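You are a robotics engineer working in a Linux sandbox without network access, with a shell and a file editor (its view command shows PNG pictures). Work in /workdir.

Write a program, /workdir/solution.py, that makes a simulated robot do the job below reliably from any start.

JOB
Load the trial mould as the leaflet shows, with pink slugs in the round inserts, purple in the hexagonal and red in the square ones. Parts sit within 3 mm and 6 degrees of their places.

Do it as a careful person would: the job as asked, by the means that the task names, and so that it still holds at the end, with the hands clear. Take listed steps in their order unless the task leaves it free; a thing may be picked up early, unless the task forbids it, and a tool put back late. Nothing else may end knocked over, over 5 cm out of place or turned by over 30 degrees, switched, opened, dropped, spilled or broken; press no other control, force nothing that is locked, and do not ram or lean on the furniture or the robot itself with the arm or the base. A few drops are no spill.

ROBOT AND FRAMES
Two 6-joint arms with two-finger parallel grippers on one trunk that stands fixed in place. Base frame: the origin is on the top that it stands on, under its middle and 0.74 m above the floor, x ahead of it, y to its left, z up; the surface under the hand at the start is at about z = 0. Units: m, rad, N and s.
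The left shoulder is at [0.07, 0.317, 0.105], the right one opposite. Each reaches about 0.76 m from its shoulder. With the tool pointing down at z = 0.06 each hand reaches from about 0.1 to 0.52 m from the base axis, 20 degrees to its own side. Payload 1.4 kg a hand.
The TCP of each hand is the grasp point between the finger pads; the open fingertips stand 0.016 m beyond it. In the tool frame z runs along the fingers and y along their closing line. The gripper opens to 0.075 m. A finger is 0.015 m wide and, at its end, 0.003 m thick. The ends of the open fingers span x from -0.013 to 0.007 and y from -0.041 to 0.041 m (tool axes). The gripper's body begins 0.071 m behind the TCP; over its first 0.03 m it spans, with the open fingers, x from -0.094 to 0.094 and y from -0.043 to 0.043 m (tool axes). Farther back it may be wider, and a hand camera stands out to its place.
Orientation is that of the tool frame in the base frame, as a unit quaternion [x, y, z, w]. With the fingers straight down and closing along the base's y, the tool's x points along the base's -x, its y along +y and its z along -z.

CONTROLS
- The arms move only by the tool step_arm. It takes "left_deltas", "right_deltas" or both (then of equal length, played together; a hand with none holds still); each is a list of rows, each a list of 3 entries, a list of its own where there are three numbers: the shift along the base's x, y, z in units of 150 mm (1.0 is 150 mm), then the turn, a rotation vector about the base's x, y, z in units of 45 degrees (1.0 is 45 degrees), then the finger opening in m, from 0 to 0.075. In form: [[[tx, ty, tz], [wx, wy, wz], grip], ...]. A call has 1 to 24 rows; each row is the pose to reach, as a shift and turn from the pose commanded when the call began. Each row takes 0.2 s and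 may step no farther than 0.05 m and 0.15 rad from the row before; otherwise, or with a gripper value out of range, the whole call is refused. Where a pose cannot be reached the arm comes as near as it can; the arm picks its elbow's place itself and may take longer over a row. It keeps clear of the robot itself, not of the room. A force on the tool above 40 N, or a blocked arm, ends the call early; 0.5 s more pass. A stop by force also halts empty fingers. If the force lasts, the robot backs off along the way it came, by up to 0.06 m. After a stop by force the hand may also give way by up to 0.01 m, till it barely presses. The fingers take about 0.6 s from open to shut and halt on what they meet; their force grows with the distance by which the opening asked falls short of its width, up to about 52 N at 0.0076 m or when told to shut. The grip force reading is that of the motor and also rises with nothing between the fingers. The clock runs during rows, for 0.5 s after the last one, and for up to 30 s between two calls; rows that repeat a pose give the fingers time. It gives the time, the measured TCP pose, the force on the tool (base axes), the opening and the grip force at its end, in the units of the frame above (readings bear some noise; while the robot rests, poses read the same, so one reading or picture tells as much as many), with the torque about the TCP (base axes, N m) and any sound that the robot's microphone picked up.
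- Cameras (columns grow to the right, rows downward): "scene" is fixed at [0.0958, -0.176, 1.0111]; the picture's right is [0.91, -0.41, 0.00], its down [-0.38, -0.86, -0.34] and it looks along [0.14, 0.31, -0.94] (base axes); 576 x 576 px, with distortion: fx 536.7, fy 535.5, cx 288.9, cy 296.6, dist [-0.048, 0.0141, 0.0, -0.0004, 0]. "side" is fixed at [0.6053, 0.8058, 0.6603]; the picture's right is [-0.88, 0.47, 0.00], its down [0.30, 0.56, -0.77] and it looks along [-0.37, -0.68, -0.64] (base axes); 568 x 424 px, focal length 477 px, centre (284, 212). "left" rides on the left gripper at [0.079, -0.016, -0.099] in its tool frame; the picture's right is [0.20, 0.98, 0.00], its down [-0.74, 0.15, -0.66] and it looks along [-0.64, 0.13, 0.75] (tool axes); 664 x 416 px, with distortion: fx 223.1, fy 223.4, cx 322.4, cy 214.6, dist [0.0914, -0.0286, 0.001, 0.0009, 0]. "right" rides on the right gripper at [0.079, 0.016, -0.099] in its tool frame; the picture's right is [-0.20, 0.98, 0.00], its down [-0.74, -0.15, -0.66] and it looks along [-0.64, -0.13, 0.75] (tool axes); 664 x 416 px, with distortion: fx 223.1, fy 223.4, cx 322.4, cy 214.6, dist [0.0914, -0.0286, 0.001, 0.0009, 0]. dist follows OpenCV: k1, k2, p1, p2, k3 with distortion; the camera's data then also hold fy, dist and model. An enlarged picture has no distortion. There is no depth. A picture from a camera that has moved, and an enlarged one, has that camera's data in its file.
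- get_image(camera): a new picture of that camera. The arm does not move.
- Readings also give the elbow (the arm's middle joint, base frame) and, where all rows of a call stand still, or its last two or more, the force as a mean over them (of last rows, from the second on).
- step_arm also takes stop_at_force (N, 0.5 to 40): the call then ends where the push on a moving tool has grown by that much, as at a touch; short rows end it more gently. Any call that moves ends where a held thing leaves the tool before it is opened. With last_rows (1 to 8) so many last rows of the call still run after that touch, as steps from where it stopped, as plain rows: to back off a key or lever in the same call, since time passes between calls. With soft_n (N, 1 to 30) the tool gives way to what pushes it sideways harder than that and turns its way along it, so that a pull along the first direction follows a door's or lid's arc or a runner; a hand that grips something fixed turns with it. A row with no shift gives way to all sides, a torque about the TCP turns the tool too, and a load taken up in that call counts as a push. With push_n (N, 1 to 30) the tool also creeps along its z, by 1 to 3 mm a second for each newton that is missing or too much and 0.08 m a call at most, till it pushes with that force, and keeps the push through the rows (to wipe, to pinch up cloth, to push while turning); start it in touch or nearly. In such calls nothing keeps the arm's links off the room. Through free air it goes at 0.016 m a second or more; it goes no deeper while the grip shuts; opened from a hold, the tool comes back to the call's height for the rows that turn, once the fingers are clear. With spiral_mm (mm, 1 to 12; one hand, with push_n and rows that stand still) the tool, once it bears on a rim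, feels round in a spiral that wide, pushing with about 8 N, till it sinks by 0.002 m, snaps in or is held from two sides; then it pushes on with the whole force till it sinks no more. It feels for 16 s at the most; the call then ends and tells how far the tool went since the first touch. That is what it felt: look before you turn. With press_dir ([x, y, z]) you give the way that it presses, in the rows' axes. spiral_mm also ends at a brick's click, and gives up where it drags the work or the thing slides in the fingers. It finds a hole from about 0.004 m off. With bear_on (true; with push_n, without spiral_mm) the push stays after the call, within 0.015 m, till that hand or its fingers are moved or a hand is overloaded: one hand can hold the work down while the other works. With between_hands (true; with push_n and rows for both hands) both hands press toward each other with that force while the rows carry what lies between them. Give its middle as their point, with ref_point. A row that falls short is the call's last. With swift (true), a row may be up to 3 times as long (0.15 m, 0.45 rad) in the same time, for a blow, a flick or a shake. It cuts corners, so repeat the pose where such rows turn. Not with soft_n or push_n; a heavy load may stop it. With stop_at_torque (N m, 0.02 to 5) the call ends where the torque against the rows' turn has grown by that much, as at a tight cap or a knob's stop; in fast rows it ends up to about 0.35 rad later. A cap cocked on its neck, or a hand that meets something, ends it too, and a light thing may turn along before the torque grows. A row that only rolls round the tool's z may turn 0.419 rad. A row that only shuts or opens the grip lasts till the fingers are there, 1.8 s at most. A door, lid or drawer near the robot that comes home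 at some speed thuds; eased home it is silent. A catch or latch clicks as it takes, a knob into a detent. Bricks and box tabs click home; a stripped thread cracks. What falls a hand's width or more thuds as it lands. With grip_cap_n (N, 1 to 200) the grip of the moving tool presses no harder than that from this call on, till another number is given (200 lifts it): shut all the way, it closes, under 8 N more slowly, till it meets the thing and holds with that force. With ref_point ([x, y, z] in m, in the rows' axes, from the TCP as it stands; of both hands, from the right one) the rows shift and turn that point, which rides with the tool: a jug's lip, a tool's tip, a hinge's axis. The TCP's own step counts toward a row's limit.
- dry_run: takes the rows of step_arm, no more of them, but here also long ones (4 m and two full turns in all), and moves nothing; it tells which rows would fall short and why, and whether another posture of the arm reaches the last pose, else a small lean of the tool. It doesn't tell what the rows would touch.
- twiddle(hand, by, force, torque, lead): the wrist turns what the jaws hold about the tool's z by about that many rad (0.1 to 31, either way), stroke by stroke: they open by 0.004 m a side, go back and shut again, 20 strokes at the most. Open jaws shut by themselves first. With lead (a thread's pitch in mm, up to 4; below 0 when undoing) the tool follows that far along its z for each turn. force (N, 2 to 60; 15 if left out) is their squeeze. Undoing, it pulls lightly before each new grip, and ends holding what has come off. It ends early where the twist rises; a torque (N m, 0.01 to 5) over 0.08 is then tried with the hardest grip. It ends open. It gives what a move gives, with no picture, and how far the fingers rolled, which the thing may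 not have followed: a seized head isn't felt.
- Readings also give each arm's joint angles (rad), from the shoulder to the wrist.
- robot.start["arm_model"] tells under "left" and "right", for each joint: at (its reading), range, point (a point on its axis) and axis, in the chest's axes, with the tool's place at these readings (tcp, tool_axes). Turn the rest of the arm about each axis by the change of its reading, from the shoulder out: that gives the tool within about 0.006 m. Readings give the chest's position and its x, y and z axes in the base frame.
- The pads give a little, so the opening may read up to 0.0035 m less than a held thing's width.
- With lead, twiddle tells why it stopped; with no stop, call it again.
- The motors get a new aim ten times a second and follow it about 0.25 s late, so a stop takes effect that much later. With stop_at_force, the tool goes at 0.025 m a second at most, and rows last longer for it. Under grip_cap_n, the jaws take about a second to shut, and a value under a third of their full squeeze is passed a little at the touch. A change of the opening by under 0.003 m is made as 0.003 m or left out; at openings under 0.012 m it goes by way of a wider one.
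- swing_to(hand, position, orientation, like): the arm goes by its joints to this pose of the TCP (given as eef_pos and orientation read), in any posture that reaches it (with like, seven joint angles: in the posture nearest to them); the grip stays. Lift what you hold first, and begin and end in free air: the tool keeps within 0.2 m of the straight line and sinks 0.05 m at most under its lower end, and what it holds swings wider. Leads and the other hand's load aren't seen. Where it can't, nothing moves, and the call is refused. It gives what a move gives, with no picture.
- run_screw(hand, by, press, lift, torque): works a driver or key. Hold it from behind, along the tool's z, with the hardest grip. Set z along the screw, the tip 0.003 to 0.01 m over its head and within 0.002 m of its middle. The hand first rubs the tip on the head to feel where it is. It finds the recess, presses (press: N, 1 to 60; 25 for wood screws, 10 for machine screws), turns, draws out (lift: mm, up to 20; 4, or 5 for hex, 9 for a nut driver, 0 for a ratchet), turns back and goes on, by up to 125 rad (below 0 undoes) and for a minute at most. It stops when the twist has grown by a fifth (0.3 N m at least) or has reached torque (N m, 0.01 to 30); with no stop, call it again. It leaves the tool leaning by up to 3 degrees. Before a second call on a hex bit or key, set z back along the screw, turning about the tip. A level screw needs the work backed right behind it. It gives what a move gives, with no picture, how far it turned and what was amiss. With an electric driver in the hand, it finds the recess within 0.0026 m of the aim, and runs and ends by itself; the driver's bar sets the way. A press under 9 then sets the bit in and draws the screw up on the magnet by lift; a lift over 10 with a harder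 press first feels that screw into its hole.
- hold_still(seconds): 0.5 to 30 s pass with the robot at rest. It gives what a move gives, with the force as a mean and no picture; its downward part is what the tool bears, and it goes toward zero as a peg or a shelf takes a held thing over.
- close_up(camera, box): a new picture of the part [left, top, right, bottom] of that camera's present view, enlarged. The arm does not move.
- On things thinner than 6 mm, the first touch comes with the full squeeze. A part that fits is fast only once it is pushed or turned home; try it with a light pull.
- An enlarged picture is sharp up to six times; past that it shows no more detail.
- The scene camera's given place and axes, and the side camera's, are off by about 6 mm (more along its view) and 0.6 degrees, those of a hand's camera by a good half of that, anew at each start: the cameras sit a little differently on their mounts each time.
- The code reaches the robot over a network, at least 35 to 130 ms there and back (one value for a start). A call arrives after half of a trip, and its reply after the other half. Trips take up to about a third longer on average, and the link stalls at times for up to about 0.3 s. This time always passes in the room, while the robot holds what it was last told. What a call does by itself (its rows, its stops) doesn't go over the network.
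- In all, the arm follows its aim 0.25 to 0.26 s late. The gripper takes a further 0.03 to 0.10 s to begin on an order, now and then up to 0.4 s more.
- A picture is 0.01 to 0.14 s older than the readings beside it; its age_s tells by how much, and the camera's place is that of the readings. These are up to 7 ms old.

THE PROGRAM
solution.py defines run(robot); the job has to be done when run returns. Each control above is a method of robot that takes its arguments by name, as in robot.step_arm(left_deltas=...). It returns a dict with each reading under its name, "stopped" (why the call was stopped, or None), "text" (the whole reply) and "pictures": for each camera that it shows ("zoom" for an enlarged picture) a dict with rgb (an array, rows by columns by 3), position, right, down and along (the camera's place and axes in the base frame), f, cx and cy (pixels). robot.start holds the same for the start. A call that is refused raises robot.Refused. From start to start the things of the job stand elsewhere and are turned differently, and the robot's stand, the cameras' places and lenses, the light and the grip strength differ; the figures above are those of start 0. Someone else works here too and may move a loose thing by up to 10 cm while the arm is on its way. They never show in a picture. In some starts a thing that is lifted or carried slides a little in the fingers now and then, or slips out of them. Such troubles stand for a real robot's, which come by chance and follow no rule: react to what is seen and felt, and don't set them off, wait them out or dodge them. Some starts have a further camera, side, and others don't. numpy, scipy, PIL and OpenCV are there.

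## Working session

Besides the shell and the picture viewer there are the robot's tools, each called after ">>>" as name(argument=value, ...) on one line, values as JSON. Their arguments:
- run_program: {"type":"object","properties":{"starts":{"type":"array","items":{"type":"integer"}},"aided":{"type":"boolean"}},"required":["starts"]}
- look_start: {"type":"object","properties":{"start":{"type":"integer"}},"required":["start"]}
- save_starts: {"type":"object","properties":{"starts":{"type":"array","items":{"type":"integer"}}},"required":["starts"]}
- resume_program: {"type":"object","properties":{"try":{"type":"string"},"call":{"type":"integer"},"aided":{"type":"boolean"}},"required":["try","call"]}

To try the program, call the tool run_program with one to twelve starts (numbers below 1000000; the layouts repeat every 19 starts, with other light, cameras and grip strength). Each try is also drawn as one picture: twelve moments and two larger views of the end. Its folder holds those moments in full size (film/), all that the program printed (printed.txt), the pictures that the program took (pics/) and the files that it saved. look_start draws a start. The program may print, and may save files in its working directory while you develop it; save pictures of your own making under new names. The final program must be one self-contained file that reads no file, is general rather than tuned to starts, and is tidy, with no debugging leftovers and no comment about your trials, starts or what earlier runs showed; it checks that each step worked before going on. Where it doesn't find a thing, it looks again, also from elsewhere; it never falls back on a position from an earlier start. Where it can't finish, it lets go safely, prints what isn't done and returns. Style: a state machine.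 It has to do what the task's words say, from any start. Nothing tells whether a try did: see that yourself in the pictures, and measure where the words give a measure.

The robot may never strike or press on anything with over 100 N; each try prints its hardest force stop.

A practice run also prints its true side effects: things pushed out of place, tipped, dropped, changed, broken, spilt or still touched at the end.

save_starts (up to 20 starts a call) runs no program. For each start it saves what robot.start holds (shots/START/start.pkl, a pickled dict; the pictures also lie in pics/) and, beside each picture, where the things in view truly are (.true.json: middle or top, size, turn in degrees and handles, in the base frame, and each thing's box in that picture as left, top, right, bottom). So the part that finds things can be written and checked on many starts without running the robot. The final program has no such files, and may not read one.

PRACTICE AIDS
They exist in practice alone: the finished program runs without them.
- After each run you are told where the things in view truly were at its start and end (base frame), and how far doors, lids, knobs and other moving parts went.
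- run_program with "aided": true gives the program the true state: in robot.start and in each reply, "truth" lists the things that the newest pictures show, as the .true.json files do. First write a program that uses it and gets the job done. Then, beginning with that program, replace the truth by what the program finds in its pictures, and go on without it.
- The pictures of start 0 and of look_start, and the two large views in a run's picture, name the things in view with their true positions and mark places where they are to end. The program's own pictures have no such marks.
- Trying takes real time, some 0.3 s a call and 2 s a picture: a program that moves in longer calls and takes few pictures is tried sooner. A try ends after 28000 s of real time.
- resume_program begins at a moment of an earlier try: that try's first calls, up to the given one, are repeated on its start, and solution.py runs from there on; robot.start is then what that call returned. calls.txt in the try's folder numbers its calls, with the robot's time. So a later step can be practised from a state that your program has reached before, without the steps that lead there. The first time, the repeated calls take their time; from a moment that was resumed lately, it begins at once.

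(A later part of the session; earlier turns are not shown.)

```bash
cd /workdir; cp solution.py dev/sol_015.py; cat dev/shim.py; for s in 114 117 126; do echo "=== $s"; grep -E '^ *[0-9]+ ([A-Z]|!)' runs/015_start$s/notes.txt | awk '{printf "%s | ", $0} END{print ""}' | sed 's/  */ /g' | cut -c1-3500; done
```

```text
import pickle, time, traceback, builtins
_T0=time.time(); _R=[None]; _L=[]; _P=[]
def print(*a):
    s='%3d ! '%(len(_R[0].log) if _R[0] else 0)+' '.join(map(str,a)); _L.append(s); _P.append(s)
def note(tag,*a):
    n=len(_R[0].log) if _R[0] else 0
    if len(a)==4 and isinstance(a[1],Fit):
        name,f,prior,share=a
        d='' if prior is None else ' d(%.1f %.1f %.1f|%.1f %.1f)'%(*(f.where[:3,3]-prior[:3,3])/MM,np.degrees(np.arccos(np.clip(f.where[:3,2]@prior[:3,2],-1,1))),rotvec(f.where@inverse(prior))[2]/DEG)
        _L.append('%3d  %s %s q%.2f s%.2f c%.2f at(%.0f %.0f %.1f|%.1f)%s'%(n,tag,name,f.quality,f.seen,share,*f.where[:3,3]/MM,lean_of(f.where)/DEG,d))
    else: _L.append('%3d  %s '%(n,tag)+' '.join(str(np.round(x,4)) if not isinstance(x,str) else x for x in a))
def _strip(r):
    r=dict(r)
    if 'pictures' in r: r['pictures']={c:{k:v for k,v in p.items() if k!='rgb'} for c,p in r['pictures'].items()}
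    return r
class _Rec:
    def __init__(s,robot): s.robot=robot; s.start=robot.start; s.Refused=robot.Refused; s.log=[]
    def __getattr__(s,name):
        def f(**kw):
            if len(s.log)>1500 or time.time()-_T0>3000: raise RuntimeError('practice cap')
            try: r=getattr(s.robot,name)(**kw)
            except s.Refused as e: s.log.append((name,kw,str(e))); raise
            s.log.append((name,kw,_strip(r))); return r
        return f
def _wrap(name):
    f=getattr(Loader,name)
    def g(self):
        _L.append('%3d %s %s t=%.0f'%(len(_R[0].log),name.upper(),self.part.kind.name if self.part and name not in('choose','survey','review') else '',time.time()-_T0)); return f(self)
    setattr(Loader,name,g)
for _s in State:
    if _s is not State.DONE: _wrap(_s.name.lower())
def run(robot):
    _R[0]=rec=_Rec(robot)
    try: Loader(rec).run()
    except Exception: print(traceback.format_exc())
    finally:
        pickle.dump((_strip(robot.start),rec.log),open('log.pkl','wb')); open('notes.txt','w').write('\n'.join(_L)+'\n')
        builtins.print('%d calls, %.0f s, %d remarks'%(len(rec.log),time.time()-_T0,len(_P))); builtins.print('\n'.join(_P[:4]+_P[4:][-3:])[-700:])
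=== 114
 0 FIND_MOULD t=0 | 3 CALIBRATE t=5 | 17 SURVEY t=37 | 55 CHOOSE t=198 | 57 PICK hexagonal insert t=199 | 66 CARRY hexagonal insert t=239 | 69 ALIGN hexagonal insert t=244 | 77 INSERT hexagonal insert t=255 | 80 CHECK hexagonal insert t=258 | 81 CHOOSE t=259 | 83 PICK square insert t=260 | 90 CARRY square insert t=320 | 93 ALIGN square insert t=325 | 105 INSERT square insert t=342 | 108 CHECK square insert t=346 | 109 CHOOSE t=347 | 111 PICK round insert t=348 | 122 CARRY round insert t=369 | 125 ALIGN round insert t=372 | 131 INSERT round insert t=380 | 134 CHECK round insert t=382 | 135 CHOOSE t=384 | 137 PICK hexagonal insert t=385 | 145 CARRY hexagonal insert t=427 | 148 ALIGN hexagonal insert t=431 | 154 INSERT hexagonal insert t=441 | 157 CHECK hexagonal insert t=444 | 158 CHOOSE t=445 | 160 PICK square insert t=447 | 169 CARRY square insert t=498 | 173 ALIGN square insert t=505 | 180 INSERT square insert t=514 | 183 CHECK square insert t=517 | 184 CHOOSE t=519 | 201 PICK round insert t=527 | 209 CARRY round insert t=556 | 212 ALIGN round insert t=560 | 220 INSERT round insert t=572 | 224 CHECK round insert t=576 | 225 CHOOSE t=577 | 225 SURVEY t=577 | 241 ! SURVEY: row 1 steps farther than a row can; nothing moved | 241 RECOVER round insert t=596 | 241 REVIEW t=596 | 263 CHOOSE t=628 | 263 SURVEY t=628 | 279 ! SURVEY: row 1 steps farther than a row can; nothing moved | 279 RECOVER round insert t=645 | 279 REVIEW t=645 | 301 CHOOSE t=676 | 301 SURVEY t=676 | 318 ! SURVEY: row 1 steps farther than a row can; nothing moved | 318 RECOVER round insert t=697 | 318 REVIEW t=697 | 340 CHOOSE t=724 | 340 SURVEY t=724 | 357 ! SURVEY: row 1 steps farther than a row can; nothing moved | 357 RECOVER round insert t=746 | 357 REVIEW t=746 | 379 CHOOSE t=774 | 379 SURVEY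 t=774 | 395 ! SURVEY: row 1 steps farther than a row can; nothing moved | 395 RECOVER round insert t=791 | 395 REVIEW t=791 | 417 CHOOSE t=817 | 417 SURVEY t=817 | 433 ! SURVEY: row 1 steps farther than a row can; nothing moved | 433 RECOVER round insert t=834 | 433 REVIEW t=834 | 455 CHOOSE t=861 | 455 SURVEY t=861 | 471 ! SURVEY: row 1 steps farther than a row can; nothing moved | 471 RECOVER round insert t=879 | 471 REVIEW t=879 | 493 CHOOSE t=904 | 493 SURVEY t=904 | 502 CHOOSE t=918 | 504 PICK red slug t=920 | 516 CARRY red slug t=934 | 519 ALIGN red slug t=940 | 527 INSERT red slug t=949 | 530 CHECK red slug t=952 | 531 CHOOSE t=953 | 533 PICK purple slug t=955 | 543 CARRY purple slug t=965 | 546 ALIGN purple slug t=970 | 554 INSERT purple slug t=979 | 557 CHECK purple slug t=982 | 558 CHOOSE t=982 | 560 PICK pink slug t=984 | 569 CARRY pink slug t=993 | 572 ALIGN pink slug t=998 | 578 INSERT pink slug t=1007 | 581 CHECK pink slug t=1010 | 582 CHOOSE t=1011 | 584 PICK pink slug t=1013 | 594 CARRY pink slug t=1022 | 597 ALIGN pink slug t=1026 | 603 INSERT pink slug t=1035 | 606 CHECK pink slug t=1039 | 607 CHOOSE t=1040 | 609 PICK red slug t=1042 | 619 CARRY red slug t=1053 | 622 ALIGN red slug t=1057 | 627 INSERT red slug t=1064 | 630 CHECK red slug t=1068 | 631 CHOOSE t=1069 | 633 PICK purple slug t=1070 | 642 CARRY purple slug t=1080 | 645 ALIGN purple slug t=1084 | 656 INSERT purple slug t=1097 | 660 CHECK purple slug t=1102 | 661 CHOOSE t=1104 | 663 PICK guide pin t=1107 | 673 CARRY guide pin t=1117 | 676 ALIGN guide pin t=1122 | 684 INSERT guide pin t=1132 | 687 CHECK guide pin t=1136 | 688 CHOOSE t=1138 | 690 PICK guide pin t=1142 | 697 CARRY guide pin t=1152 | 700 A
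=== 117
 0 FIND_MOULD t=1 | 3 CALIBRATE t=12 | 17 SURVEY t=52 | 100 CHOOSE t=316 | 100 SURVEY t=316 | 126 CHOOSE t=527 | 132 PICK hexagonal insert t=598 | 141 ! PICK: the fingers missed the hexagonal insert | 141 RECOVER hexagonal insert t=660 | 143 REVIEW t=662 | 159 CHOOSE t=683 | 159 SURVEY t=683 | 168 CHOOSE t=739 | 173 PICK hexagonal insert t=786 | 179 ! PICK: the fingers missed the hexagonal insert | 179 RECOVER hexagonal insert t=838 | 181 REVIEW t=839 | 197 CHOOSE t=859 | 197 SURVEY t=859 | 216 CHOOSE t=975 | 221 PICK hexagonal insert t=1022 | 230 ! PICK: the fingers missed the hexagonal insert | 230 RECOVER hexagonal insert t=1044 | 232 REVIEW t=1046 | 248 CHOOSE t=1065 | 248 SURVEY t=1065 | 256 CHOOSE t=1105 | 261 PICK hexagonal insert t=1136 | 269 ! PICK: the fingers missed the hexagonal insert | 269 RECOVER hexagonal insert t=1159 | 271 REVIEW t=1161 | 287 CHOOSE t=1180 | 287 SURVEY t=1180 | 309 CHOOSE t=1270 | 314 PICK hexagonal insert t=1301 | 338 ! PICK: the fingers missed the hexagonal insert | 338 RECOVER hexagonal insert t=1401 | 340 REVIEW t=1403 | 356 CHOOSE t=1418 | 356 SURVEY t=1418 | 377 CHOOSE t=1501 | 382 PICK hexagonal insert t=1533 | 389 ! PICK: the fingers missed the hexagonal insert | 389 RECOVER hexagonal insert t=1555 | 391 REVIEW t=1557 | 407 CHOOSE t=1574 | 407 SURVEY t=1574 | 417 CHOOSE t=1614 | 422 PICK hexagonal insert t=1641 | 430 ! PICK: the fingers missed the hexagonal insert | 430 RECOVER hexagonal insert t=1660 | 432 REVIEW t=1661 | 456 CHOOSE t=1684 | 456 SURVEY t=1684 | 466 CHOOSE t=1715 | 471 PICK hexagonal insert t=1747 | 497 ! PICK: the fingers missed the hexagonal insert | 497 RECOVER hexagonal insert t=1853 | 499 REVIEW t=1854 | 515 CHOOSE t=1867 | 515 SURVEY t=1867 | 525 CHOOSE t=1913 | 530 PICK hexagonal insert t=1944 | 552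 ! PICK: the fingers missed the hexagonal insert | 552 RECOVER hexagonal insert t=2021 | 554 REVIEW t=2022 | 570 CHOOSE t=2037 | 570 SURVEY t=2037 | 579 CHOOSE t=2078 | 584 PICK hexagonal insert t=2111 | 594 ! PICK: the fingers missed the hexagonal insert | 594 RECOVER hexagonal insert t=2167 | 596 REVIEW t=2168 | 617 CHOOSE t=2183 | 617 SURVEY t=2183 | 683 CHOOSE t=2424 | 688 PICK hexagonal insert t=2446 | 697 ! PICK: the fingers missed the hexagonal insert | 697 RECOVER hexagonal insert t=2467 | 699 REVIEW t=2468 | 715 CHOOSE t=2481 | 715 SURVEY t=2481 | 724 CHOOSE t=2508 | 729 PICK hexagonal insert t=2533 | 739 ! PICK: the fingers missed the hexagonal insert | 739 RECOVER hexagonal insert t=2550 | 741 REVIEW t=2551 | 757 CHOOSE t=2567 | 757 SURVEY t=2567 | 778 CHOOSE t=2639 | 783 PICK hexagonal insert t=2664 | 792 ! PICK: the fingers missed the hexagonal insert | 792 RECOVER hexagonal insert t=2681 | 794 REVIEW t=2682 | 818 CHOOSE t=2702 | 818 SURVEY t=2702 | 828 CHOOSE t=2734 | 833 PICK hexagonal insert t=2757 | 853 ! PICK: the fingers missed the hexagonal insert | 853 RECOVER hexagonal insert t=2832 | 855 REVIEW t=2834 | 879 CHOOSE t=2859 | 879 SURVEY t=2859 | 888 CHOOSE t=2887 | 893 PICK hexagonal insert t=2912 | 899 ! PICK: the fingers missed the hexagonal insert | 899 GIVE_UP hexagonal insert t=2930 | 899 FINISH hexagonal insert t=2930 | 899 ! Not done: 2 x round insert | 899 ! Not done: 2 x hexagonal insert | 899 ! Not done: 2 x square insert | 899 ! Not done: 2 x pink slug | 899 ! Not done: 2 x purple slug | 899 ! Not done: 2 x red slug | 899 ! Not done: 4 x guide pin | 899 ! Not done: 1 x lid | 899 ! Not done: 1 x thermometer | 
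=== 126
 0 FIND_MOULD t=0 | 3 CALIBRATE t=5 | 17 SURVEY t=44 | 74 CHOOSE t=258 | 74 SURVEY t=258 | 118 CHOOSE t=577 | 118 SURVEY t=577 | 179 CHOOSE t=1021 | 179 SURVEY t=1021 | 228 CHOOSE t=1647 | 228 SURVEY t=1647 | 360 CHOOSE t=2226 | 360 SURVEY t=2226 | 414 CHOOSE t=2866 | 414 GIVE_UP t=2866 | 414 FINISH t=2866 | 414 ! Not done: 2 x round insert | 414 ! Not done: 2 x hexagonal insert | 414 ! Not done: 2 x square insert | 414 ! Not done: 2 x pink slug | 414 ! Not done: 2 x purple slug | 414 ! Not done: 2 x red slug | 414 ! Not done: 4 x guide pin | 414 ! Not done: 1 x lid | 414 ! Not done: 1 x thermometer | 
```

```bash
cd /workdir; cat dev/src/g_hand.py dev/src/f_kin.py dev/src/d_parts.py
```

```text
# ---------------------------------------------------------------------------- the hand

def aim(position, heading, tilt=0.0):
    """Tool poses that face along a heading, with the fingers tilted forward from straight down."""
    return pose(position, about(2, heading) @ about(1, -tilt) @ DOWN)


class Hand:
    """One arm with its gripper and camera.  Poses are in the calibrated frame."""

    WIDE = 0.075

    def __init__(self, robot, side):
        self.robot, self.side = robot, side
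        self.read(robot.start)
        self.linkage = Linkage(robot.start["arm_model"][side], robot.start["chest position"])
        self.lens = robot.start["pictures"][side]
        self.calibration = Calibration(self.linkage, inverse(self.reading) @ camera_pose(self.lens))
        self.opening = self.WIDE

    def read(self, reply):
        rotation = Rotation.from_quat(reply[f"{self.side}_orientation"]).as_matrix()
        self.reading, self.width = pose(reply[f"{self.side}_eef_pos"], rotation), reply[f"{self.side}_grip_width"]
        return reply.get("stopped")

    @property
    def tool(self):
        return self.calibration.true_tool(self.reading)

    def azimuth(self, point):
        offset = point[..., :2] - self.linkage.foot[:2]
        return np.arctan2(offset[..., 1], offset[..., 0])

    def station(self, radius, azimuth, z, swivel=0.0, tilt=0.0):
        """A tool pose given about the arm's foot."""
        return flat_pose(*self.linkage.foot, azimuth) @ aim((radius, 0, z), swivel, tilt)

    def rows(self, path):
        goals = self.calibration.reading_for(np.array(path))
        shifts, turns = goals[:, :3, 3] - self.reading[:3, 3], rotvec(goals @ inverse(self.reading))
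        for row in range(1, len(turns)):
            if length(turns[row] - turns[row - 1]) > np.pi:
                turns[row] -= 2 * np.pi * unit(turns[row])
        return {f"{self.side}_deltas": [[list(shift / 0.15), list(turned / (45 * DEG)), self.opening]
                                        for shift, turned in zip(shifts, turns)]}

    def follow(self, path, pace=35 * MM, **options):
        """Move through some poses at a pace per row; returns why the arm stopped early, or None."""
        start, steps = self.tool, []
        for goal in path:
            step = step_between(start, goal, np.zeros(3))
            count = int(max(length(step[:3]) / pace, length(step[3:]) / (3.6 * pace))) + 1
            steps += list(nudged(start, np.outer(np.arange(1, count + 1) / count, step), np.zeros(3)))
            start = goal
        for first in range(0, len(steps), 24):
            if stopped := self.read(self.robot.step_arm(**self.rows(steps[first:first + 24]), **options)):
                return stopped
        return None

    def can_follow(self, path):
        """Whether the robot finds all of a path in reach and clear of itself."""
        chosen = np.unique(np.linspace(0, len(path) - 1, 20).round().astype(int))
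        return "every row is in reach" in self.robot.dry_run(**self.rows(np.array(path)[chosen]))["text"]

    def set_fingers(self, opening, **options):
        self.opening = opening
        self.read(self.robot.step_arm(**{f"{self.side}_deltas": [[[0, 0, 0], [0, 0, 0], opening]] * 2}, **options))

    def view(self, picture):
        self.reading = camera_pose(picture) @ inverse(self.calibration.nominal_mount)
        return View(picture, self.tool @ self.calibration.mount(), placed(hand_blocks(self.width), self.tool))

    def look(self):
        return self.view(self.robot.get_image(camera=self.side)["pictures"][self.side])

    def zoom(self, point, radius):
        """An enlarged view of what lies within a radius of a point."""
        whole = View(self.lens, self.tool @ self.calibration.mount())
        half = np.clip(radius * whole.scale_at(point), whole.size[1] / 12, whole.size[1] / 2) * whole.size / whole.size[1]
        corner = np.clip(whole.project(point) - half, 0, whole.size - 2 * half)
        reply = self.robot.close_up(camera=self.side, box=[int(v) for v in (*corner, *(corner + 2 * half))])
        return self.view(reply["pictures"]["zoom"])


# ---------------------------------------------------------------------------- kinematics and calibration

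class Linkage:
    """The arm's geometry.  Angles: swing, shoulder, elbow, wrist pitch, wrist side tilt and roll."""

    LOW = np.array([-2.4, -1.53, 0.42, -1.53, -1.53, -2.05])
    HIGH = np.array([2.4, 2.05, 3.05, 1.53, 1.53, 2.05])

    def __init__(self, model, chest):
        points, axes = np.array(model["point"]) + chest, np.array(model["axis"])
        self.foot = points[0] * [1, 1, 0]
        self.shoulder = np.array([length(points[1, :2] - points[0, :2]), 0, points[1, 2]])
        self.upper, self.fore = length(points[3] - points[1]), length(points[4] - points[3])
        self.crank = model["at"][3] - np.arccos(unit(points[3] - points[1]) @ unit(points[4] - points[3]))
        wrist = points[5] + axes[5] * ((points[6] - points[5]) @ axes[5])
        self.drop = length(wrist - points[4])
        self.tool = np.array(model["tool_axes"]) @ (np.array(model["tcp"]) + chest - wrist)

    def joints(self, angles):
        """Places of the shoulder, elbow, pitch joint and wrist, and the tool's rotation."""
        swing, shoulder, elbow, pitch, side, roll = np.moveaxis(angles, -1, 0)
        plane, places = about(2, swing), [np.broadcast_to(self.shoulder, angles.shape[:-1] + (3,))]
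        for link, angle in ((self.upper, shoulder), (self.fore, shoulder + elbow - self.crank),
                            (self.drop, shoulder + elbow + pitch)):
            places.append(places[-1] + link * np.stack([np.sin(angle), 0 * angle, np.cos(angle)], -1))
        rotation = plane @ about(1, shoulder + elbow + pitch - np.pi) @ about(0, side) @ about(2, roll) @ DOWN
        return [self.foot + np.einsum("...ij,...j->...i", plane, place) for place in places], rotation

    def forward(self, angles):
        places, rotation = self.joints(angles)
        return pose(places[-1] + rotation @ self.tool, rotation)

    def solve(self, tool):
        """Angles for tool poses; out of reach, the elbow comes out straight."""
        wrist = tool[..., :3, 3] - tool[..., :3, :3] @ self.tool - self.foot
        swing = np.arctan2(wrist[..., 1], wrist[..., 0])
        local = about(2, -swing) @ tool[..., :3, :3] @ DOWN
        tilt = np.arctan2(-local[..., 0, 2], local[..., 2, 2])
        out = length(wrist[..., :2]) - self.drop * np.sin(tilt) - self.shoulder[0]
        up = wrist[..., 2] + self.drop * np.cos(tilt) - self.shoulder[2]
        bend = np.arccos(np.clip((out ** 2 + up ** 2 - self.upper ** 2 - self.fore ** 2)
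                                 / (2 * self.upper * self.fore), -1, 1))
        shoulder = np.arctan2(out, up) - np.arctan2(self.fore * np.sin(bend), self.upper + self.fore * np.cos(bend))
        elbow = bend + self.crank
        return np.stack([swing, shoulder, elbow, np.pi - tilt - shoulder - elbow,
                         -np.arcsin(np.clip(local[..., 1, 2], -1, 1)),
                         np.arctan2(local[..., 1, 0], local[..., 1, 1])], -1)


class Calibration:
    """The errors of the arm's joints, its stand and its camera's place, from views of the mould and the fingers.

    The values are six joint offsets, six for the camera, and the stand's height and two leans."""

    SIGMA = np.r_[np.array([0.01, 2, 2, 5, 3, 5]) * DEG, spread(3.5, 3.5, 0.35, 0.35), 2 * MM, 1.5 * DEG, 1.5 * DEG]
    PLAY = np.array([0.03, 0.05, 0.05, 0.15, 0.2, 0.2]) * DEG

    def __init__(self, linkage, nominal_mount):
        self.linkage, self.nominal_mount = linkage, nominal_mount
        self.values = np.zeros(len(self.SIGMA))
        self.sightings, self.fingers = [], []

    def stand(self, values):
        return nudged(np.eye(4), np.r_[0, 0, values[12:15], 0], self.linkage.foot)

    def true_tool(self, reading, values=None):
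        values = self.values if values is None else values
        return self.stand(values) @ self.linkage.forward(self.linkage.solve(reading) + values[:6])

    def angles_for(self, tool):
        return self.linkage.solve(inverse(self.stand(self.values)) @ tool) - self.values[:6]

    def reading_for(self, tool):
        return self.linkage.forward(self.angles_for(tool))

    def mount(self, values=None):
        values = self.values if values is None else values
        return nudged(self.nominal_mount, values[6:12], np.zeros(3))

    def add_fingers(self, camera, fit):
        """A fit of the fingers' outline, which ties the camera to the tool."""
        covariance = np.linalg.inv(fit.information + np.eye(6)) + np.diag(spread(0.8, 0.8, 0.6, 0.6) ** 2)
        self.fingers.append((inverse(camera) @ fit.where, np.linalg.cholesky(np.linalg.inv(covariance)).T))

    def add_sighting(self, reading, camera, fit):
        """A fit of the mould, weighted by its information and by the play in the joints."""
        angles, relative = self.linkage.solve(reading), inverse(camera) @ fit.where
        wobble = self.linkage.forward(angles + np.diag(self.PLAY)) @ inverse(self.linkage.forward(angles))
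        play = step_between(fit.where, wobble @ fit.where, MOULD.shape.middle)
        covariance = np.linalg.inv(fit.information + np.eye(6)) + play.T @ play + np.diag(spread(0.15, 0.15, 0.05, 0.05) ** 2)
        self.sightings.append((reading, relative, np.linalg.cholesky(np.linalg.inv(covariance)).T))

    def solve(self, mould):
        """Update the calibration; returns the mould's pose in the corrected frame."""
        readings, relatives, weights = map(np.array, zip(*self.sightings))

        def residuals(x):
            seen = self.true_tool(readings, x) @ self.mount(x) @ relatives
            errors = step_between(seen, flat_pose(x[-3], x[-2], 0, x[-1]), MOULD.shape.middle)
            fingers = [weight @ step_between(self.mount(x) @ relative, np.eye(4), np.zeros(3))
                       for relative, weight in self.fingers]
            return np.concatenate([np.einsum("nij,nj->ni", weights, errors).ravel(), *fingers, x[:-3] / self.SIGMA])

        start = np.r_[self.values, mould[0, 3], mould[1, 3], yaw_of(mould)]
        result = least_squares(residuals, start, x_scale=0.01, loss="soft_l1", f_scale=2.0)
        self.values, (x, y, yaw) = result.x[:-3], result.x[-3:]
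        return flat_pose(x, y, 0, yaw)


def camera_pose(picture):
    axes = np.column_stack([picture["right"], picture["down"], picture["along"]])
    return pose(picture["position"], Rotation.from_matrix(axes).as_matrix())


# ---------------------------------------------------------------------------- the kit and the gripper

# Ranges of hue (degrees), saturation and value.
COLOURS = {"green": ((100, 180), (0.15, 0.7), (0.15, 1)), "steel": ((0, 360), (0, 0.2), (0.3, 1)),
           "white": ((0, 360), (0, 0.18), (0.6, 1)), "black": ((0, 360), (0, 1), (0, 0.27)),
           "wood": ((22, 42), (0.3, 0.68), (0.3, 1)), "brass": ((37, 95), (0.55, 1), (0.15, 1)),
           "copper": ((9, 44), (0.53, 1), (0.15, 1)), "pink": ((-38, 8), (0.18, 0.55), (0.35, 1)),
           "purple": ((255, 315), (0.25, 1), (0.12, 1)), "red": ((-14, 9), (0.56, 1), (0.2, 1))}


@dataclass(eq=False)
class Kind:
    """A kind of thing.  Lengths are in mm."""
    name: str
    shape: Shape
    colour: str
    patch: tuple            # half length, half width and height of what shows the colour
    host: "Kind" = None     # what it is put on
    seats: list = ()        # its places on the host
    entry: float = 0        # how far it slides into or on to its seat
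    width: float = 0        # its width between the fingers, along its x axis
    hold: float = 0         # height at which the pads take it
    squeeze: float = 25     # grip force in N
    give: float = 0         # the share by which that force narrows it
    sunk: float = 0         # how deep it stands in the rack; such a part cannot stand by itself
    leans: tuple = ()       # leans in degrees at which it can lie after a fall
    other_holds: tuple = ()  # further heights at which it can be taken then
    reversible: bool = False  # whether its two ends are alike

    @property
    def large(self):
        return self.shape.radius > 50 * MM

    @cached_property
    def pinched(self):
        """Its shape between the fingers."""
        if not self.give:
            return self.shape
        return Shape([Loft(loft.rings * (1 - self.give, 1, 1)) for loft in self.shape.lofts], self.shape.symmetry, 1.5 * MM)

    @cached_property
    def twins(self):
        """The moves that leave it looking the same."""
        count = min(self.shape.symmetry, 24)
        turns = pose(rotation=about(2, np.arange(count) * 2 * np.pi / count))
        if self.reversible:
            return np.vstack([turns, turns @ pose(2 * self.shape.middle, about(0, np.pi))])
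        return turns


def places(points, z):
    return [flat_pose(x * MM, y * MM, z * MM) for x, y in points]


CORNERS = [(x, y) for x in (-86, 86) for y in (-50, 50)]
POCKETS = [("round", ROUND, 16, "brass", "pink", [(-50, -28), (-50, 28)]),
           ("hexagonal", 6, 15, "steel", "purple", [(0, -28), (0, 28)]),
           ("square", 4, 14, "copper", "red", [(50, -28), (50, 28)])]

MOULD = Kind("mould", Shape([bar(4, 64, 0, 28, longer=36)] + [hole(ROUND, 5.4, 1, 28, at) for at in CORNERS]
                            + [hole(sides, half + 0.5, 1, 28, at) for _, sides, half, _, _, points in POCKETS for at in points],
                            spacing=3 * MM), "steel", (100, 64, 28))
RACK = Kind("rack", Shape([bar(4, 30, 0, 28, longer=95)], 2, 3 * MM), "wood", (125, 30, 28))
TRAY = Kind("tray", Shape([bar(4, 64, 0, 4, longer=33)], 2, 3 * MM), "white", (97, 64, 4))
INSERTS = [Kind(f"{name} insert", Shape([bar(sides, half, 0, 28, (1.2, 0.6)), hole(ROUND, 10.2, 1.5, 28)], sides, 1.5 * MM),
                colour, (15, 15, 26 if colour == "steel" else 16), MOULD, places(points, 14),
                entry=14, width=2 * half, hold=22, leans=(90, 180), other_holds=(14, 7))
           for name, sides, half, colour, _, points in POCKETS]
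SLUGS = [Kind(f"{colour} slug", Shape([bar(ROUND, 9, 0, 22, (1.2, 1.2))], ROUND, 1.5 * MM), colour, (9, 9, 15), MOULD,
              places(points, 30), entry=12, width=18, hold=18, squeeze=14, give=0.035,
              leans=(90,), other_holds=(13,), reversible=True)
         for _, _, _, _, colour, points in POCKETS]
HALF_PIN = [(0, 0), (3.55, 0), (4.95, 3.2), (4.95, 16), (8.35, 16), (8.95, 16.6)]
PIN = Kind("guide pin", Shape([lathe(ROUND, HALF_PIN + [(half, 57 - z) for half, z in HALF_PIN[::-1]])], ROUND, 1.5 * MM),
           "black", (9, 9, 42), MOULD, places(CORNERS, 12), entry=16, width=17.9, hold=30, sunk=16,
           leans=(90,), other_holds=(36,), reversible=True)
LID = Kind("lid", Shape([bar(4, 64, 0, 8, longer=36), bar(4, 11, 8, 34, longer=21), hole(ROUND, 3.5, 1, 34)]
                        + [hole(ROUND, 5.4, 0.5, 8, at) for at in CORNERS], 2, 3 * MM),
           "steel", (100, 64, 8), MOULD, places([(0, 0)], 53), entry=16, width=64, hold=20, squeeze=50)
DIAL = Kind("thermometer", Shape([lathe(ROUND, [(0, 0), (2, 0), (3, 1.5), (3, 20), (18.9, 20), (18.9, 32.2), (17.9, 33.3), (0, 33.3)]),
                                  hole(ROUND, 17.1, 0.01, 33.8)], ROUND),
            "steel", (18, 18, 41), LID, places([(0, 0)], 14), entry=20, width=37.8, hold=29.5, sunk=20,
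            leans=(50, 90, 180), other_holds=(26,))

STEPS = [INSERTS, SLUGS, [PIN], [LID], [DIAL]]
KINDS = [MOULD, LID, RACK, TRAY, DIAL, PIN, *SLUGS, *INSERTS]

# Sections of a finger in the tool frame: z, front, back, outer and inner face (mm).
FINGER = [(-55, 5.3, -92, 26.4, 1.1), (-24.3, 5.6, -41.2, 13.3, 1.7), (-10.9, 5.7, -29.5, 7.7, 0.9),
          (2.6, 5.7, -17.2, 5.3, 0), (16, 6, -5, 2.8, 0)]
PALM = hull(np.array([(x, y, z) for x in (12, -95) for y in (-70, 70) for z in (-54, -130)]) * MM)
PAD, TIP = np.array([0, 0, 10 * MM]), np.array([0, 0, 12.5 * MM])
FINGERTIPS = np.array([(x, y, 16) for x in (-5, 6) for y in (-12, 12)]) * MM


def finger(side, opening):
    rings = [[(x, side * (y + opening / MM / 2), z)
              for x, y in ((front, inner), (front, outer), (back, outer / 2), (back, inner))][::side]
             for z, front, back, outer, inner in FINGER]
    return Loft(np.array([*rings, np.tile(np.mean(rings[-1], 0), (4, 1))]) * MM, creased=False)


def hand_blocks(opening):
    """The fingers and the palm, in the tool frame."""
    return finger(1, opening).blocks() + finger(-1, opening).blocks() + [PALM]


def hand_points(opening, camera):
    """Points all over the fingers, palm, wrist and camera, in the tool frame."""
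    points = [(x, y, z) for x in np.linspace(-94, 12, 5) for y in np.linspace(-43, 43, 5) for z in (-71, -105)]
    points += [(-44 + 35 * np.cos(a), 35 * np.sin(a), z) for a in np.arange(6) * np.pi / 3 for z in (-150, -200)]
    points += [camera / MM + (x, y, z) for x in (-45, -18, 18) for y in (-20, 20) for z in (-18, 14)]
    for side in (-1, 1):
        for z in (16, 11, 6, 0, -6, -13, -20, -30, -42, -55):
            front, back, outer, inner = (np.interp(z, *np.array(FINGER)[:, [0, k]].T) for k in range(1, 5))
            points += [(x, side * (y + opening / MM / 2), z)
                       for x, y in ((front, inner), (front, outer), (back, outer / 2), (back, inner))]
        points += [(x, side * (y + opening / MM / 2), z)
                   for x, z in ((-48, -24), (-60, -31), (-76, -35), (-92, -39)) for y in (0, 10)]
    return np.array(points) * MM
```

```bash
cd /workdir; head -150 runs/015_start117/notes.txt
```

```text
  0 FIND_MOULD  t=1
  3  recognise mould q0.73 s0.92 c0.91 at(209 -345 -9.2|3.3)
  3  recognise mould q0.30 s0.74 c0.61 at(160 -557 -9.5|4.5)
  3 CALIBRATE  t=12
  5  learn mould q0.74 s0.74 c0.00 at(216 -340 -5.3|2.8) d(6.7 4.1 -5.3|2.8 -0.2)
  7  learn mould q0.74 s0.82 c0.00 at(221 -344 0.0|0.4) d(-1.9 0.6 0.0|0.4 0.1)
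  9  learn mould q0.73 s0.68 c0.00 at(223 -347 -0.1|0.7) d(3.2 1.5 -0.1|0.7 -0.0)
 11  learn mould q0.73 s0.76 c0.00 at(223 -351 0.2|0.3) d(-0.6 -0.8 0.2|0.3 0.2)
 13  learn mould q0.77 s0.72 c0.00 at(223 -353 1.0|0.2) d(-1.5 -0.2 1.0|0.2 -0.1)
 15  learn mould q0.72 s0.71 c0.00 at(222 -355 0.2|0.4) d(-1.2 -1.1 0.2|0.4 0.3)
 17  learn mould q0.73 s0.72 c0.00 at(225 -354 -0.4|0.2) d(1.0 -0.2 -0.4|0.2 0.2)
 17 SURVEY  t=52
 19  learn mould q0.75 s0.90 c0.00 at(224 -353 -0.6|0.7) d(-0.7 1.3 -0.6|0.7 0.1)
 19  recognise lid q0.20 s0.22 c0.87 at(225 -353 -0.3|0.1)
 19  recognise lid q0.46 s0.80 c0.80 at(203 -603 -5.5|2.5)
 19  recognise tray q0.67 s0.78 c0.77 at(203 -600 -3.2|0.6)
 20  recognise pink slug q0.86 s0.87 c1.00 at(237 -545 2.3|0.2)
 21  recognise pink slug q0.68 s0.68 c0.99 at(166 -635 5.8|1.2)
 22  recognise purple slug q0.81 s0.89 c0.97 at(187 -535 2.4|0.4)
 23  recognise purple slug q0.85 s0.91 c0.97 at(227 -599 1.3|0.3)
 24  recognise red slug q0.90 s0.87 c0.97 at(177 -588 2.2|0.4)
 25  recognise red slug q0.87 s0.93 c0.97 at(216 -651 1.3|0.3)
 26  recognise round insert q0.86 s0.90 c0.81 at(190 -132 2.3|0.3)
 27  recognise round insert q0.30 s0.89 c0.30 at(260 -113 -0.6|0.9)
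 28  recognise hexagonal insert q0.29 s0.81 c0.60 at(222 -639 1.3|0.1)
 29  recognise hexagonal insert q0.15 s0.86 c0.61 at(250 -500 -0.1|0.1)
 30  recognise hexagonal insert q0.19 s0.52 c0.95 at(260 -375 27.1|0.1)
 31  recognise hexagonal insert q0.21 s0.70 c0.92 at(186 -632 3.0|0.1)
 32  recognise hexagonal insert q0.23 s0.87 c0.64 at(230 -581 5.2|0.3)
 33  recognise hexagonal insert q0.17 s0.92 c0.94 at(150 -583 2.1|0.3)
 34  recognise hexagonal insert q0.15 s0.89 c0.50 at(163 -483 -0.2|0.1)
 35  recognise square insert q0.84 s0.87 c0.96 at(258 -114 1.7|0.3)
 36  recognise square insert q0.87 s0.85 c0.98 at(347 -122 1.3|0.4)
 38  learn mould q0.74 s0.89 c0.00 at(222 -355 -0.2|0.5) d(-1.3 0.4 -0.2|0.5 0.0)
 38  recognise lid q0.41 s0.88 c0.91 at(202 -593 -4.8|0.7)
 38  recognise lid q0.28 s0.29 c0.45 at(243 -349 -0.4|0.5)
 38  recognise lid q0.17 s0.63 c0.48 at(197 -490 0.1|0.6)
 38  recognise rack q0.38 s0.67 c0.75 at(428 -133 -0.5|0.7)
 38  recognise tray q0.71 s0.94 c0.96 at(203 -601 -3.6|0.4)
 39  recognise hexagonal insert q0.80 s0.85 c0.52 at(328 -209 0.5|0.4)
 40  recognise hexagonal insert q0.20 s0.74 c0.97 at(187 -636 2.3|0.1)
 41  recognise hexagonal insert q0.22 s0.93 c0.93 at(141 -624 3.6|0.3)
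 42  recognise hexagonal insert q0.15 s0.87 c0.62 at(250 -502 -1.4|0.2)
 43  recognise hexagonal insert q0.29 s0.85 c0.61 at(221 -638 3.1|0.5)
 44  recognise hexagonal insert q0.08 s0.67 c0.44 at(290 -395 27.5|0.0)
 45  recognise hexagonal insert q0.15 s0.87 c0.57 at(354 -653 -1.5|0.3)
 47  learn mould q0.73 s0.79 c0.00 at(221 -354 -0.9|0.3) d(-1.4 0.9 -0.9|0.3 -0.2)
 47  recognise lid q0.43 s0.37 c0.94 at(226 -365 -0.0|1.6)
 47  recognise lid q0.42 s0.57 c0.96 at(201 -599 -3.0|0.9)
 47  recognise tray q0.77 s0.74 c0.98 at(203 -600 -2.7|0.1)
 48  recognise hexagonal insert q0.24 s0.91 c0.62 at(448 -226 1.5|0.9)
 49  recognise hexagonal insert q0.16 s0.73 c0.89 at(146 -629 3.4|0.1)
 50  recognise hexagonal insert q0.15 s0.85 c0.60 at(168 -488 -0.3|0.2)
 51  recognise hexagonal insert q0.17 s0.83 c0.75 at(251 -506 0.3|0.1)
 52  recognise hexagonal insert q0.18 s0.65 c0.90 at(235 -572 3.2|0.2)
 53  recognise hexagonal insert q0.11 s0.83 c0.34 at(323 -502 -0.4|0.2)
 55  learn mould q0.00 s0.00 c0.00 at(224 -354 0.0|0.0) d(0.0 0.0 0.0|0.0 -0.0)
 55  recognise lid q0.65 s0.77 c0.87 at(409 -595 1.3|0.4)
 55  recognise lid q0.51 s0.71 c0.98 at(201 -600 -5.4|0.7)
 55  recognise lid q0.41 s0.77 c0.99 at(602 -464 0.7|0.9)
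 55  recognise tray q0.84 s0.73 c0.94 at(202 -599 -0.5|0.9)
 55  recognise tray q0.26 s0.88 c0.70 at(593 -478 1.9|0.5)
 56  recognise hexagonal insert q0.18 s0.78 c0.96 at(146 -640 3.5|0.1)
 57  recognise hexagonal insert q0.16 s0.88 c0.83 at(255 -515 4.0|0.7)
 58  recognise hexagonal insert q0.15 s0.36 c1.00 at(430 -593 7.7|0.1)
 59  recognise hexagonal insert q0.20 s0.83 c1.00 at(190 -646 4.9|0.2)
 60  recognise hexagonal insert q0.20 s0.71 c0.81 at(228 -657 3.1|0.2)
 61  recognise hexagonal insert q0.16 s0.72 c0.59 at(356 -660 5.9|0.1)
 62  recognise hexagonal insert q0.14 s0.81 c0.99 at(155 -599 4.6|0.4)
 64  learn mould q0.85 s0.09 c0.00 at(225 -354 0.6|0.1) d(0.8 -0.6 0.6|0.1 0.2)
 64  recognise lid q0.68 s0.81 c0.86 at(411 -593 0.7|0.2)
 64  recognise lid q0.26 s0.70 c0.92 at(596 -495 -1.1|1.2)
 64  recognise lid q0.44 s0.81 c0.98 at(623 -252 -2.8|0.5)
 64  recognise rack q0.82 s0.41 c0.73 at(443 -134 0.1|0.6)
 65  recognise hexagonal insert q0.26 s0.86 c0.70 at(439 -224 3.6|0.4)
 66  recognise hexagonal insert q0.13 s0.87 c0.97 at(262 -522 2.8|0.1)
 67  recognise hexagonal insert q0.16 s0.72 c0.84 at(243 -604 3.8|0.5)
 68  recognise hexagonal insert q0.16 s0.65 c0.94 at(278 -414 28.5|0.3)
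 69  recognise hexagonal insert q0.17 s0.60 c0.68 at(232 -571 2.9|0.3)
 70  recognise hexagonal insert q0.11 s0.72 c0.29 at(472 -639 9.0|0.3)
 71  recognise hexagonal insert q0.15 s0.79 c0.46 at(425 -484 -0.6|0.1)
 73  learn mould q0.00 s0.00 c0.00 at(224 -354 0.0|0.0) d(0.0 0.0 0.0|0.0 -0.0)
 73  recognise lid q0.38 s0.71 c0.91 at(648 -185 1.4|1.1)
 73  recognise rack q0.83 s0.89 c0.79 at(444 -133 2.0|1.0)
 73  recognise tray q0.31 s0.76 c0.74 at(601 -431 1.0|0.9)
 74  recognise thermometer q0.81 s0.69 c0.71 at(425 -233 9.5|0.3)
 75  recognise guide pin q0.88 s0.56 c0.95 at(436 -176 12.8|0.4)
 76  recognise guide pin q0.85 s0.55 c0.96 at(464 -33 13.5|0.5)
 77  recognise hexagonal insert q0.15 s0.91 c0.20 at(422 -463 -1.2|0.2)
 78  recognise hexagonal insert q0.12 s0.69 c0.39 at(526 -306 -0.5|0.2)
 80  learn mould q0.00 s0.00 c0.00 at(224 -354 0.0|0.0) d(0.0 0.0 0.0|0.0 -0.0)
 80  recognise rack q0.66 s0.76 c0.91 at(444 -131 1.5|0.4)
 80  recognise rack q0.31 s0.67 c0.56 at(539 48 1.7|1.3)
 81  recognise guide pin q0.89 s0.56 c0.94 at(445 -128 13.0|0.7)
 82  recognise guide pin q0.80 s0.54 c0.88 at(455 -80 13.0|0.6)
 83  recognise hexagonal insert q0.10 s0.89 c0.16 at(104 181 -1.7|0.1)
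 84  recognise hexagonal insert q0.20 s0.69 c0.39 at(529 -150 -0.5|0.1)
 86  learn mould q0.69 s0.51 c0.00 at(224 -352 -1.0|0.9) d(-0.8 1.9 -1.0|0.9 0.1)
 86  recognise lid q0.19 s0.23 c0.63 at(248 -356 0.5|0.4)
 86  recognise rack q0.23 s0.38 c0.74 at(453 -146 1.1|0.3)
 87  recognise round insert q0.75 s0.85 c0.83 at(123 -204 -0.3|0.5)
 88  recognise hexagonal insert q0.11 s0.80 c0.75 at(93 -224 -0.3|0.0)
 89  recognise hexagonal insert q0.17 s0.89 c0.87 at(-11 -37 0.0|0.1)
 90  recognise hexagonal insert q0.25 s0.82 c0.18 at(27 7 -0.4|0.4)
 91  recognise hexagonal insert q0.13 s0.87 c0.64 at(49 -40 -0.4|0.2)
 92  recognise hexagonal insert q0.17 s0.52 c0.52 at(286 -382 28.4|0.1)
 93  recognise hexagonal insert q0.16 s0.88 c0.93 at(16 -38 -1.0|0.1)
 95  learn mould q0.69 s0.57 c0.00 at(223 -354 0.2|0.2) d(-0.3 -0.3 0.2|0.2 -0.1)
 95  recognise lid q0.17 s0.23 c0.51 at(247 -360 0.6|0.4)
 95  recognise rack q0.26 s0.31 c0.73 at(462 -152 0.2|0.2)
 96  recognise hexagonal insert q0.10 s0.80 c0.80 at(94 -224 0.4|0.0)
 97  recognise hexagonal insert q0.16 s0.91 c0.88 at(-9 -37 0.2|0.2)
 98  recognise hexagonal insert q0.13 s0.87 c0.65 at(50 -39 -1.1|0.3)
 99  recognise hexagonal insert q0.24 s0.77 c0.20 at(27 6 -0.1|0.4)
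100  recognise hexagonal insert q0.13 s0.82 c0.31 at(58 163 -1.5|0.2)
100 CHOOSE  t=316
100 SURVEY  t=316
103  recognise hexagonal insert q0.27 s0.91 c0.86 at(248 -505 20.5|90.1)
104  recognise hexagonal insert q0.28 s0.59 c0.98 at(260 -352 42.6|90.0)
105  recognise hexagonal insert q0.34 s0.88 c0.59 at(220 -642 29.7|179.9)
106  recognise hexagonal insert q0.31 s0.65 c0.87 at(254 -570 22.1|89.8)
107  recognise hexagonal insert q0.34 s0.79 c1.00 at(137 -585 20.5|90.1)
108  recognise hexagonal insert q0.39 s0.70 c0.97 at(173 -641 20.8|90.2)
109  recognise hexagonal insert q0.34 s0.55 c0.98 at(226 -296 51.8|179.6)
110  recognise hexagonal insert q0.25 s0.94 c0.94 at(170 -490 17.2|89.9)
111  recognise hexagonal insert q0.32 s0.80 c0.93 at(253 -505 15.0|90.1)
112  recognise hexagonal insert q0.34 s0.79 c1.00 at(137 -582 22.0|90.2)
113  recognise hexagonal insert q0.31 s0.78 c1.00 at(149 -537 20.4|90.2)
116  recognise hexagonal insert q0.37 s0.79 c0.96 at(125 -626 23.0|90.1)
117  recognise hexagonal insert q0.36 s0.72 c0.96 at(173 -641 21.6|90.2)
118  recognise hexagonal insert q0.35 s0.50 c0.93 at(351 -658 15.7|89.8)
119  recognise hexagonal insert q0.28 s0.85 c0.94 at(230 -511 18.0|90.3)
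120  recognise hexagonal insert q0.25 s0.36 c0.91 at(254 -419 43.4|90.1)
121  recognise hexagonal insert q0.34 s0.85 c0.61 at(219 -638 31.7|179.9)
122  recognise hexagonal insert q0.29 s0.90 c0.66 at(233 -568 21.9|90.0)
123  recognise hexagonal insert q0.35 s0.56 c0.96 at(225 -298 53.8|179.8)
124  recognise hexagonal insert q0.35 s0.70 c0.95 at(173 -642 21.5|90.1)
125  recognise hexagonal insert q0.39 s0.79 c0.97 at(126 -628 21.3|90.0)
126  recognise hexagonal insert q0.67 s0.61 c0.97 at(188 -353 50.4|179.7)
126 CHOOSE  t=527
132  plan restings 150.0 29.9972
132 PICK hexagonal insert t=598
134  pick hexagonal insert q0.82 s0.64 c1.00 at(192 -360 47.6|176.6) d(3.8 -7.2 -2.8|3.3 0.6)
136  pick hexagonal insert q0.73 s0.64 c0.66 at(192 -362 44.0|175.0) d(0.1 -1.7 -3.6|2.2 -0.2)
141  grip hexagonal insert 0.0
141 ! PICK: the fingers missed the hexagonal insert
141 RECOVER hexagonal insert t=660
143 REVIEW  t=662
145  sight mould q0.72 s0.88 c0.00 at(222 -353 -0.2|0.3) d(-0.8 -0.1 -0.2|0.3 -0.2)
146  inspect round insert q0.39 s0.66 c0.00 at(181 -312 12.0|2.3) d(-3.1 -1.0 -2.1|2.5 0.0)
```

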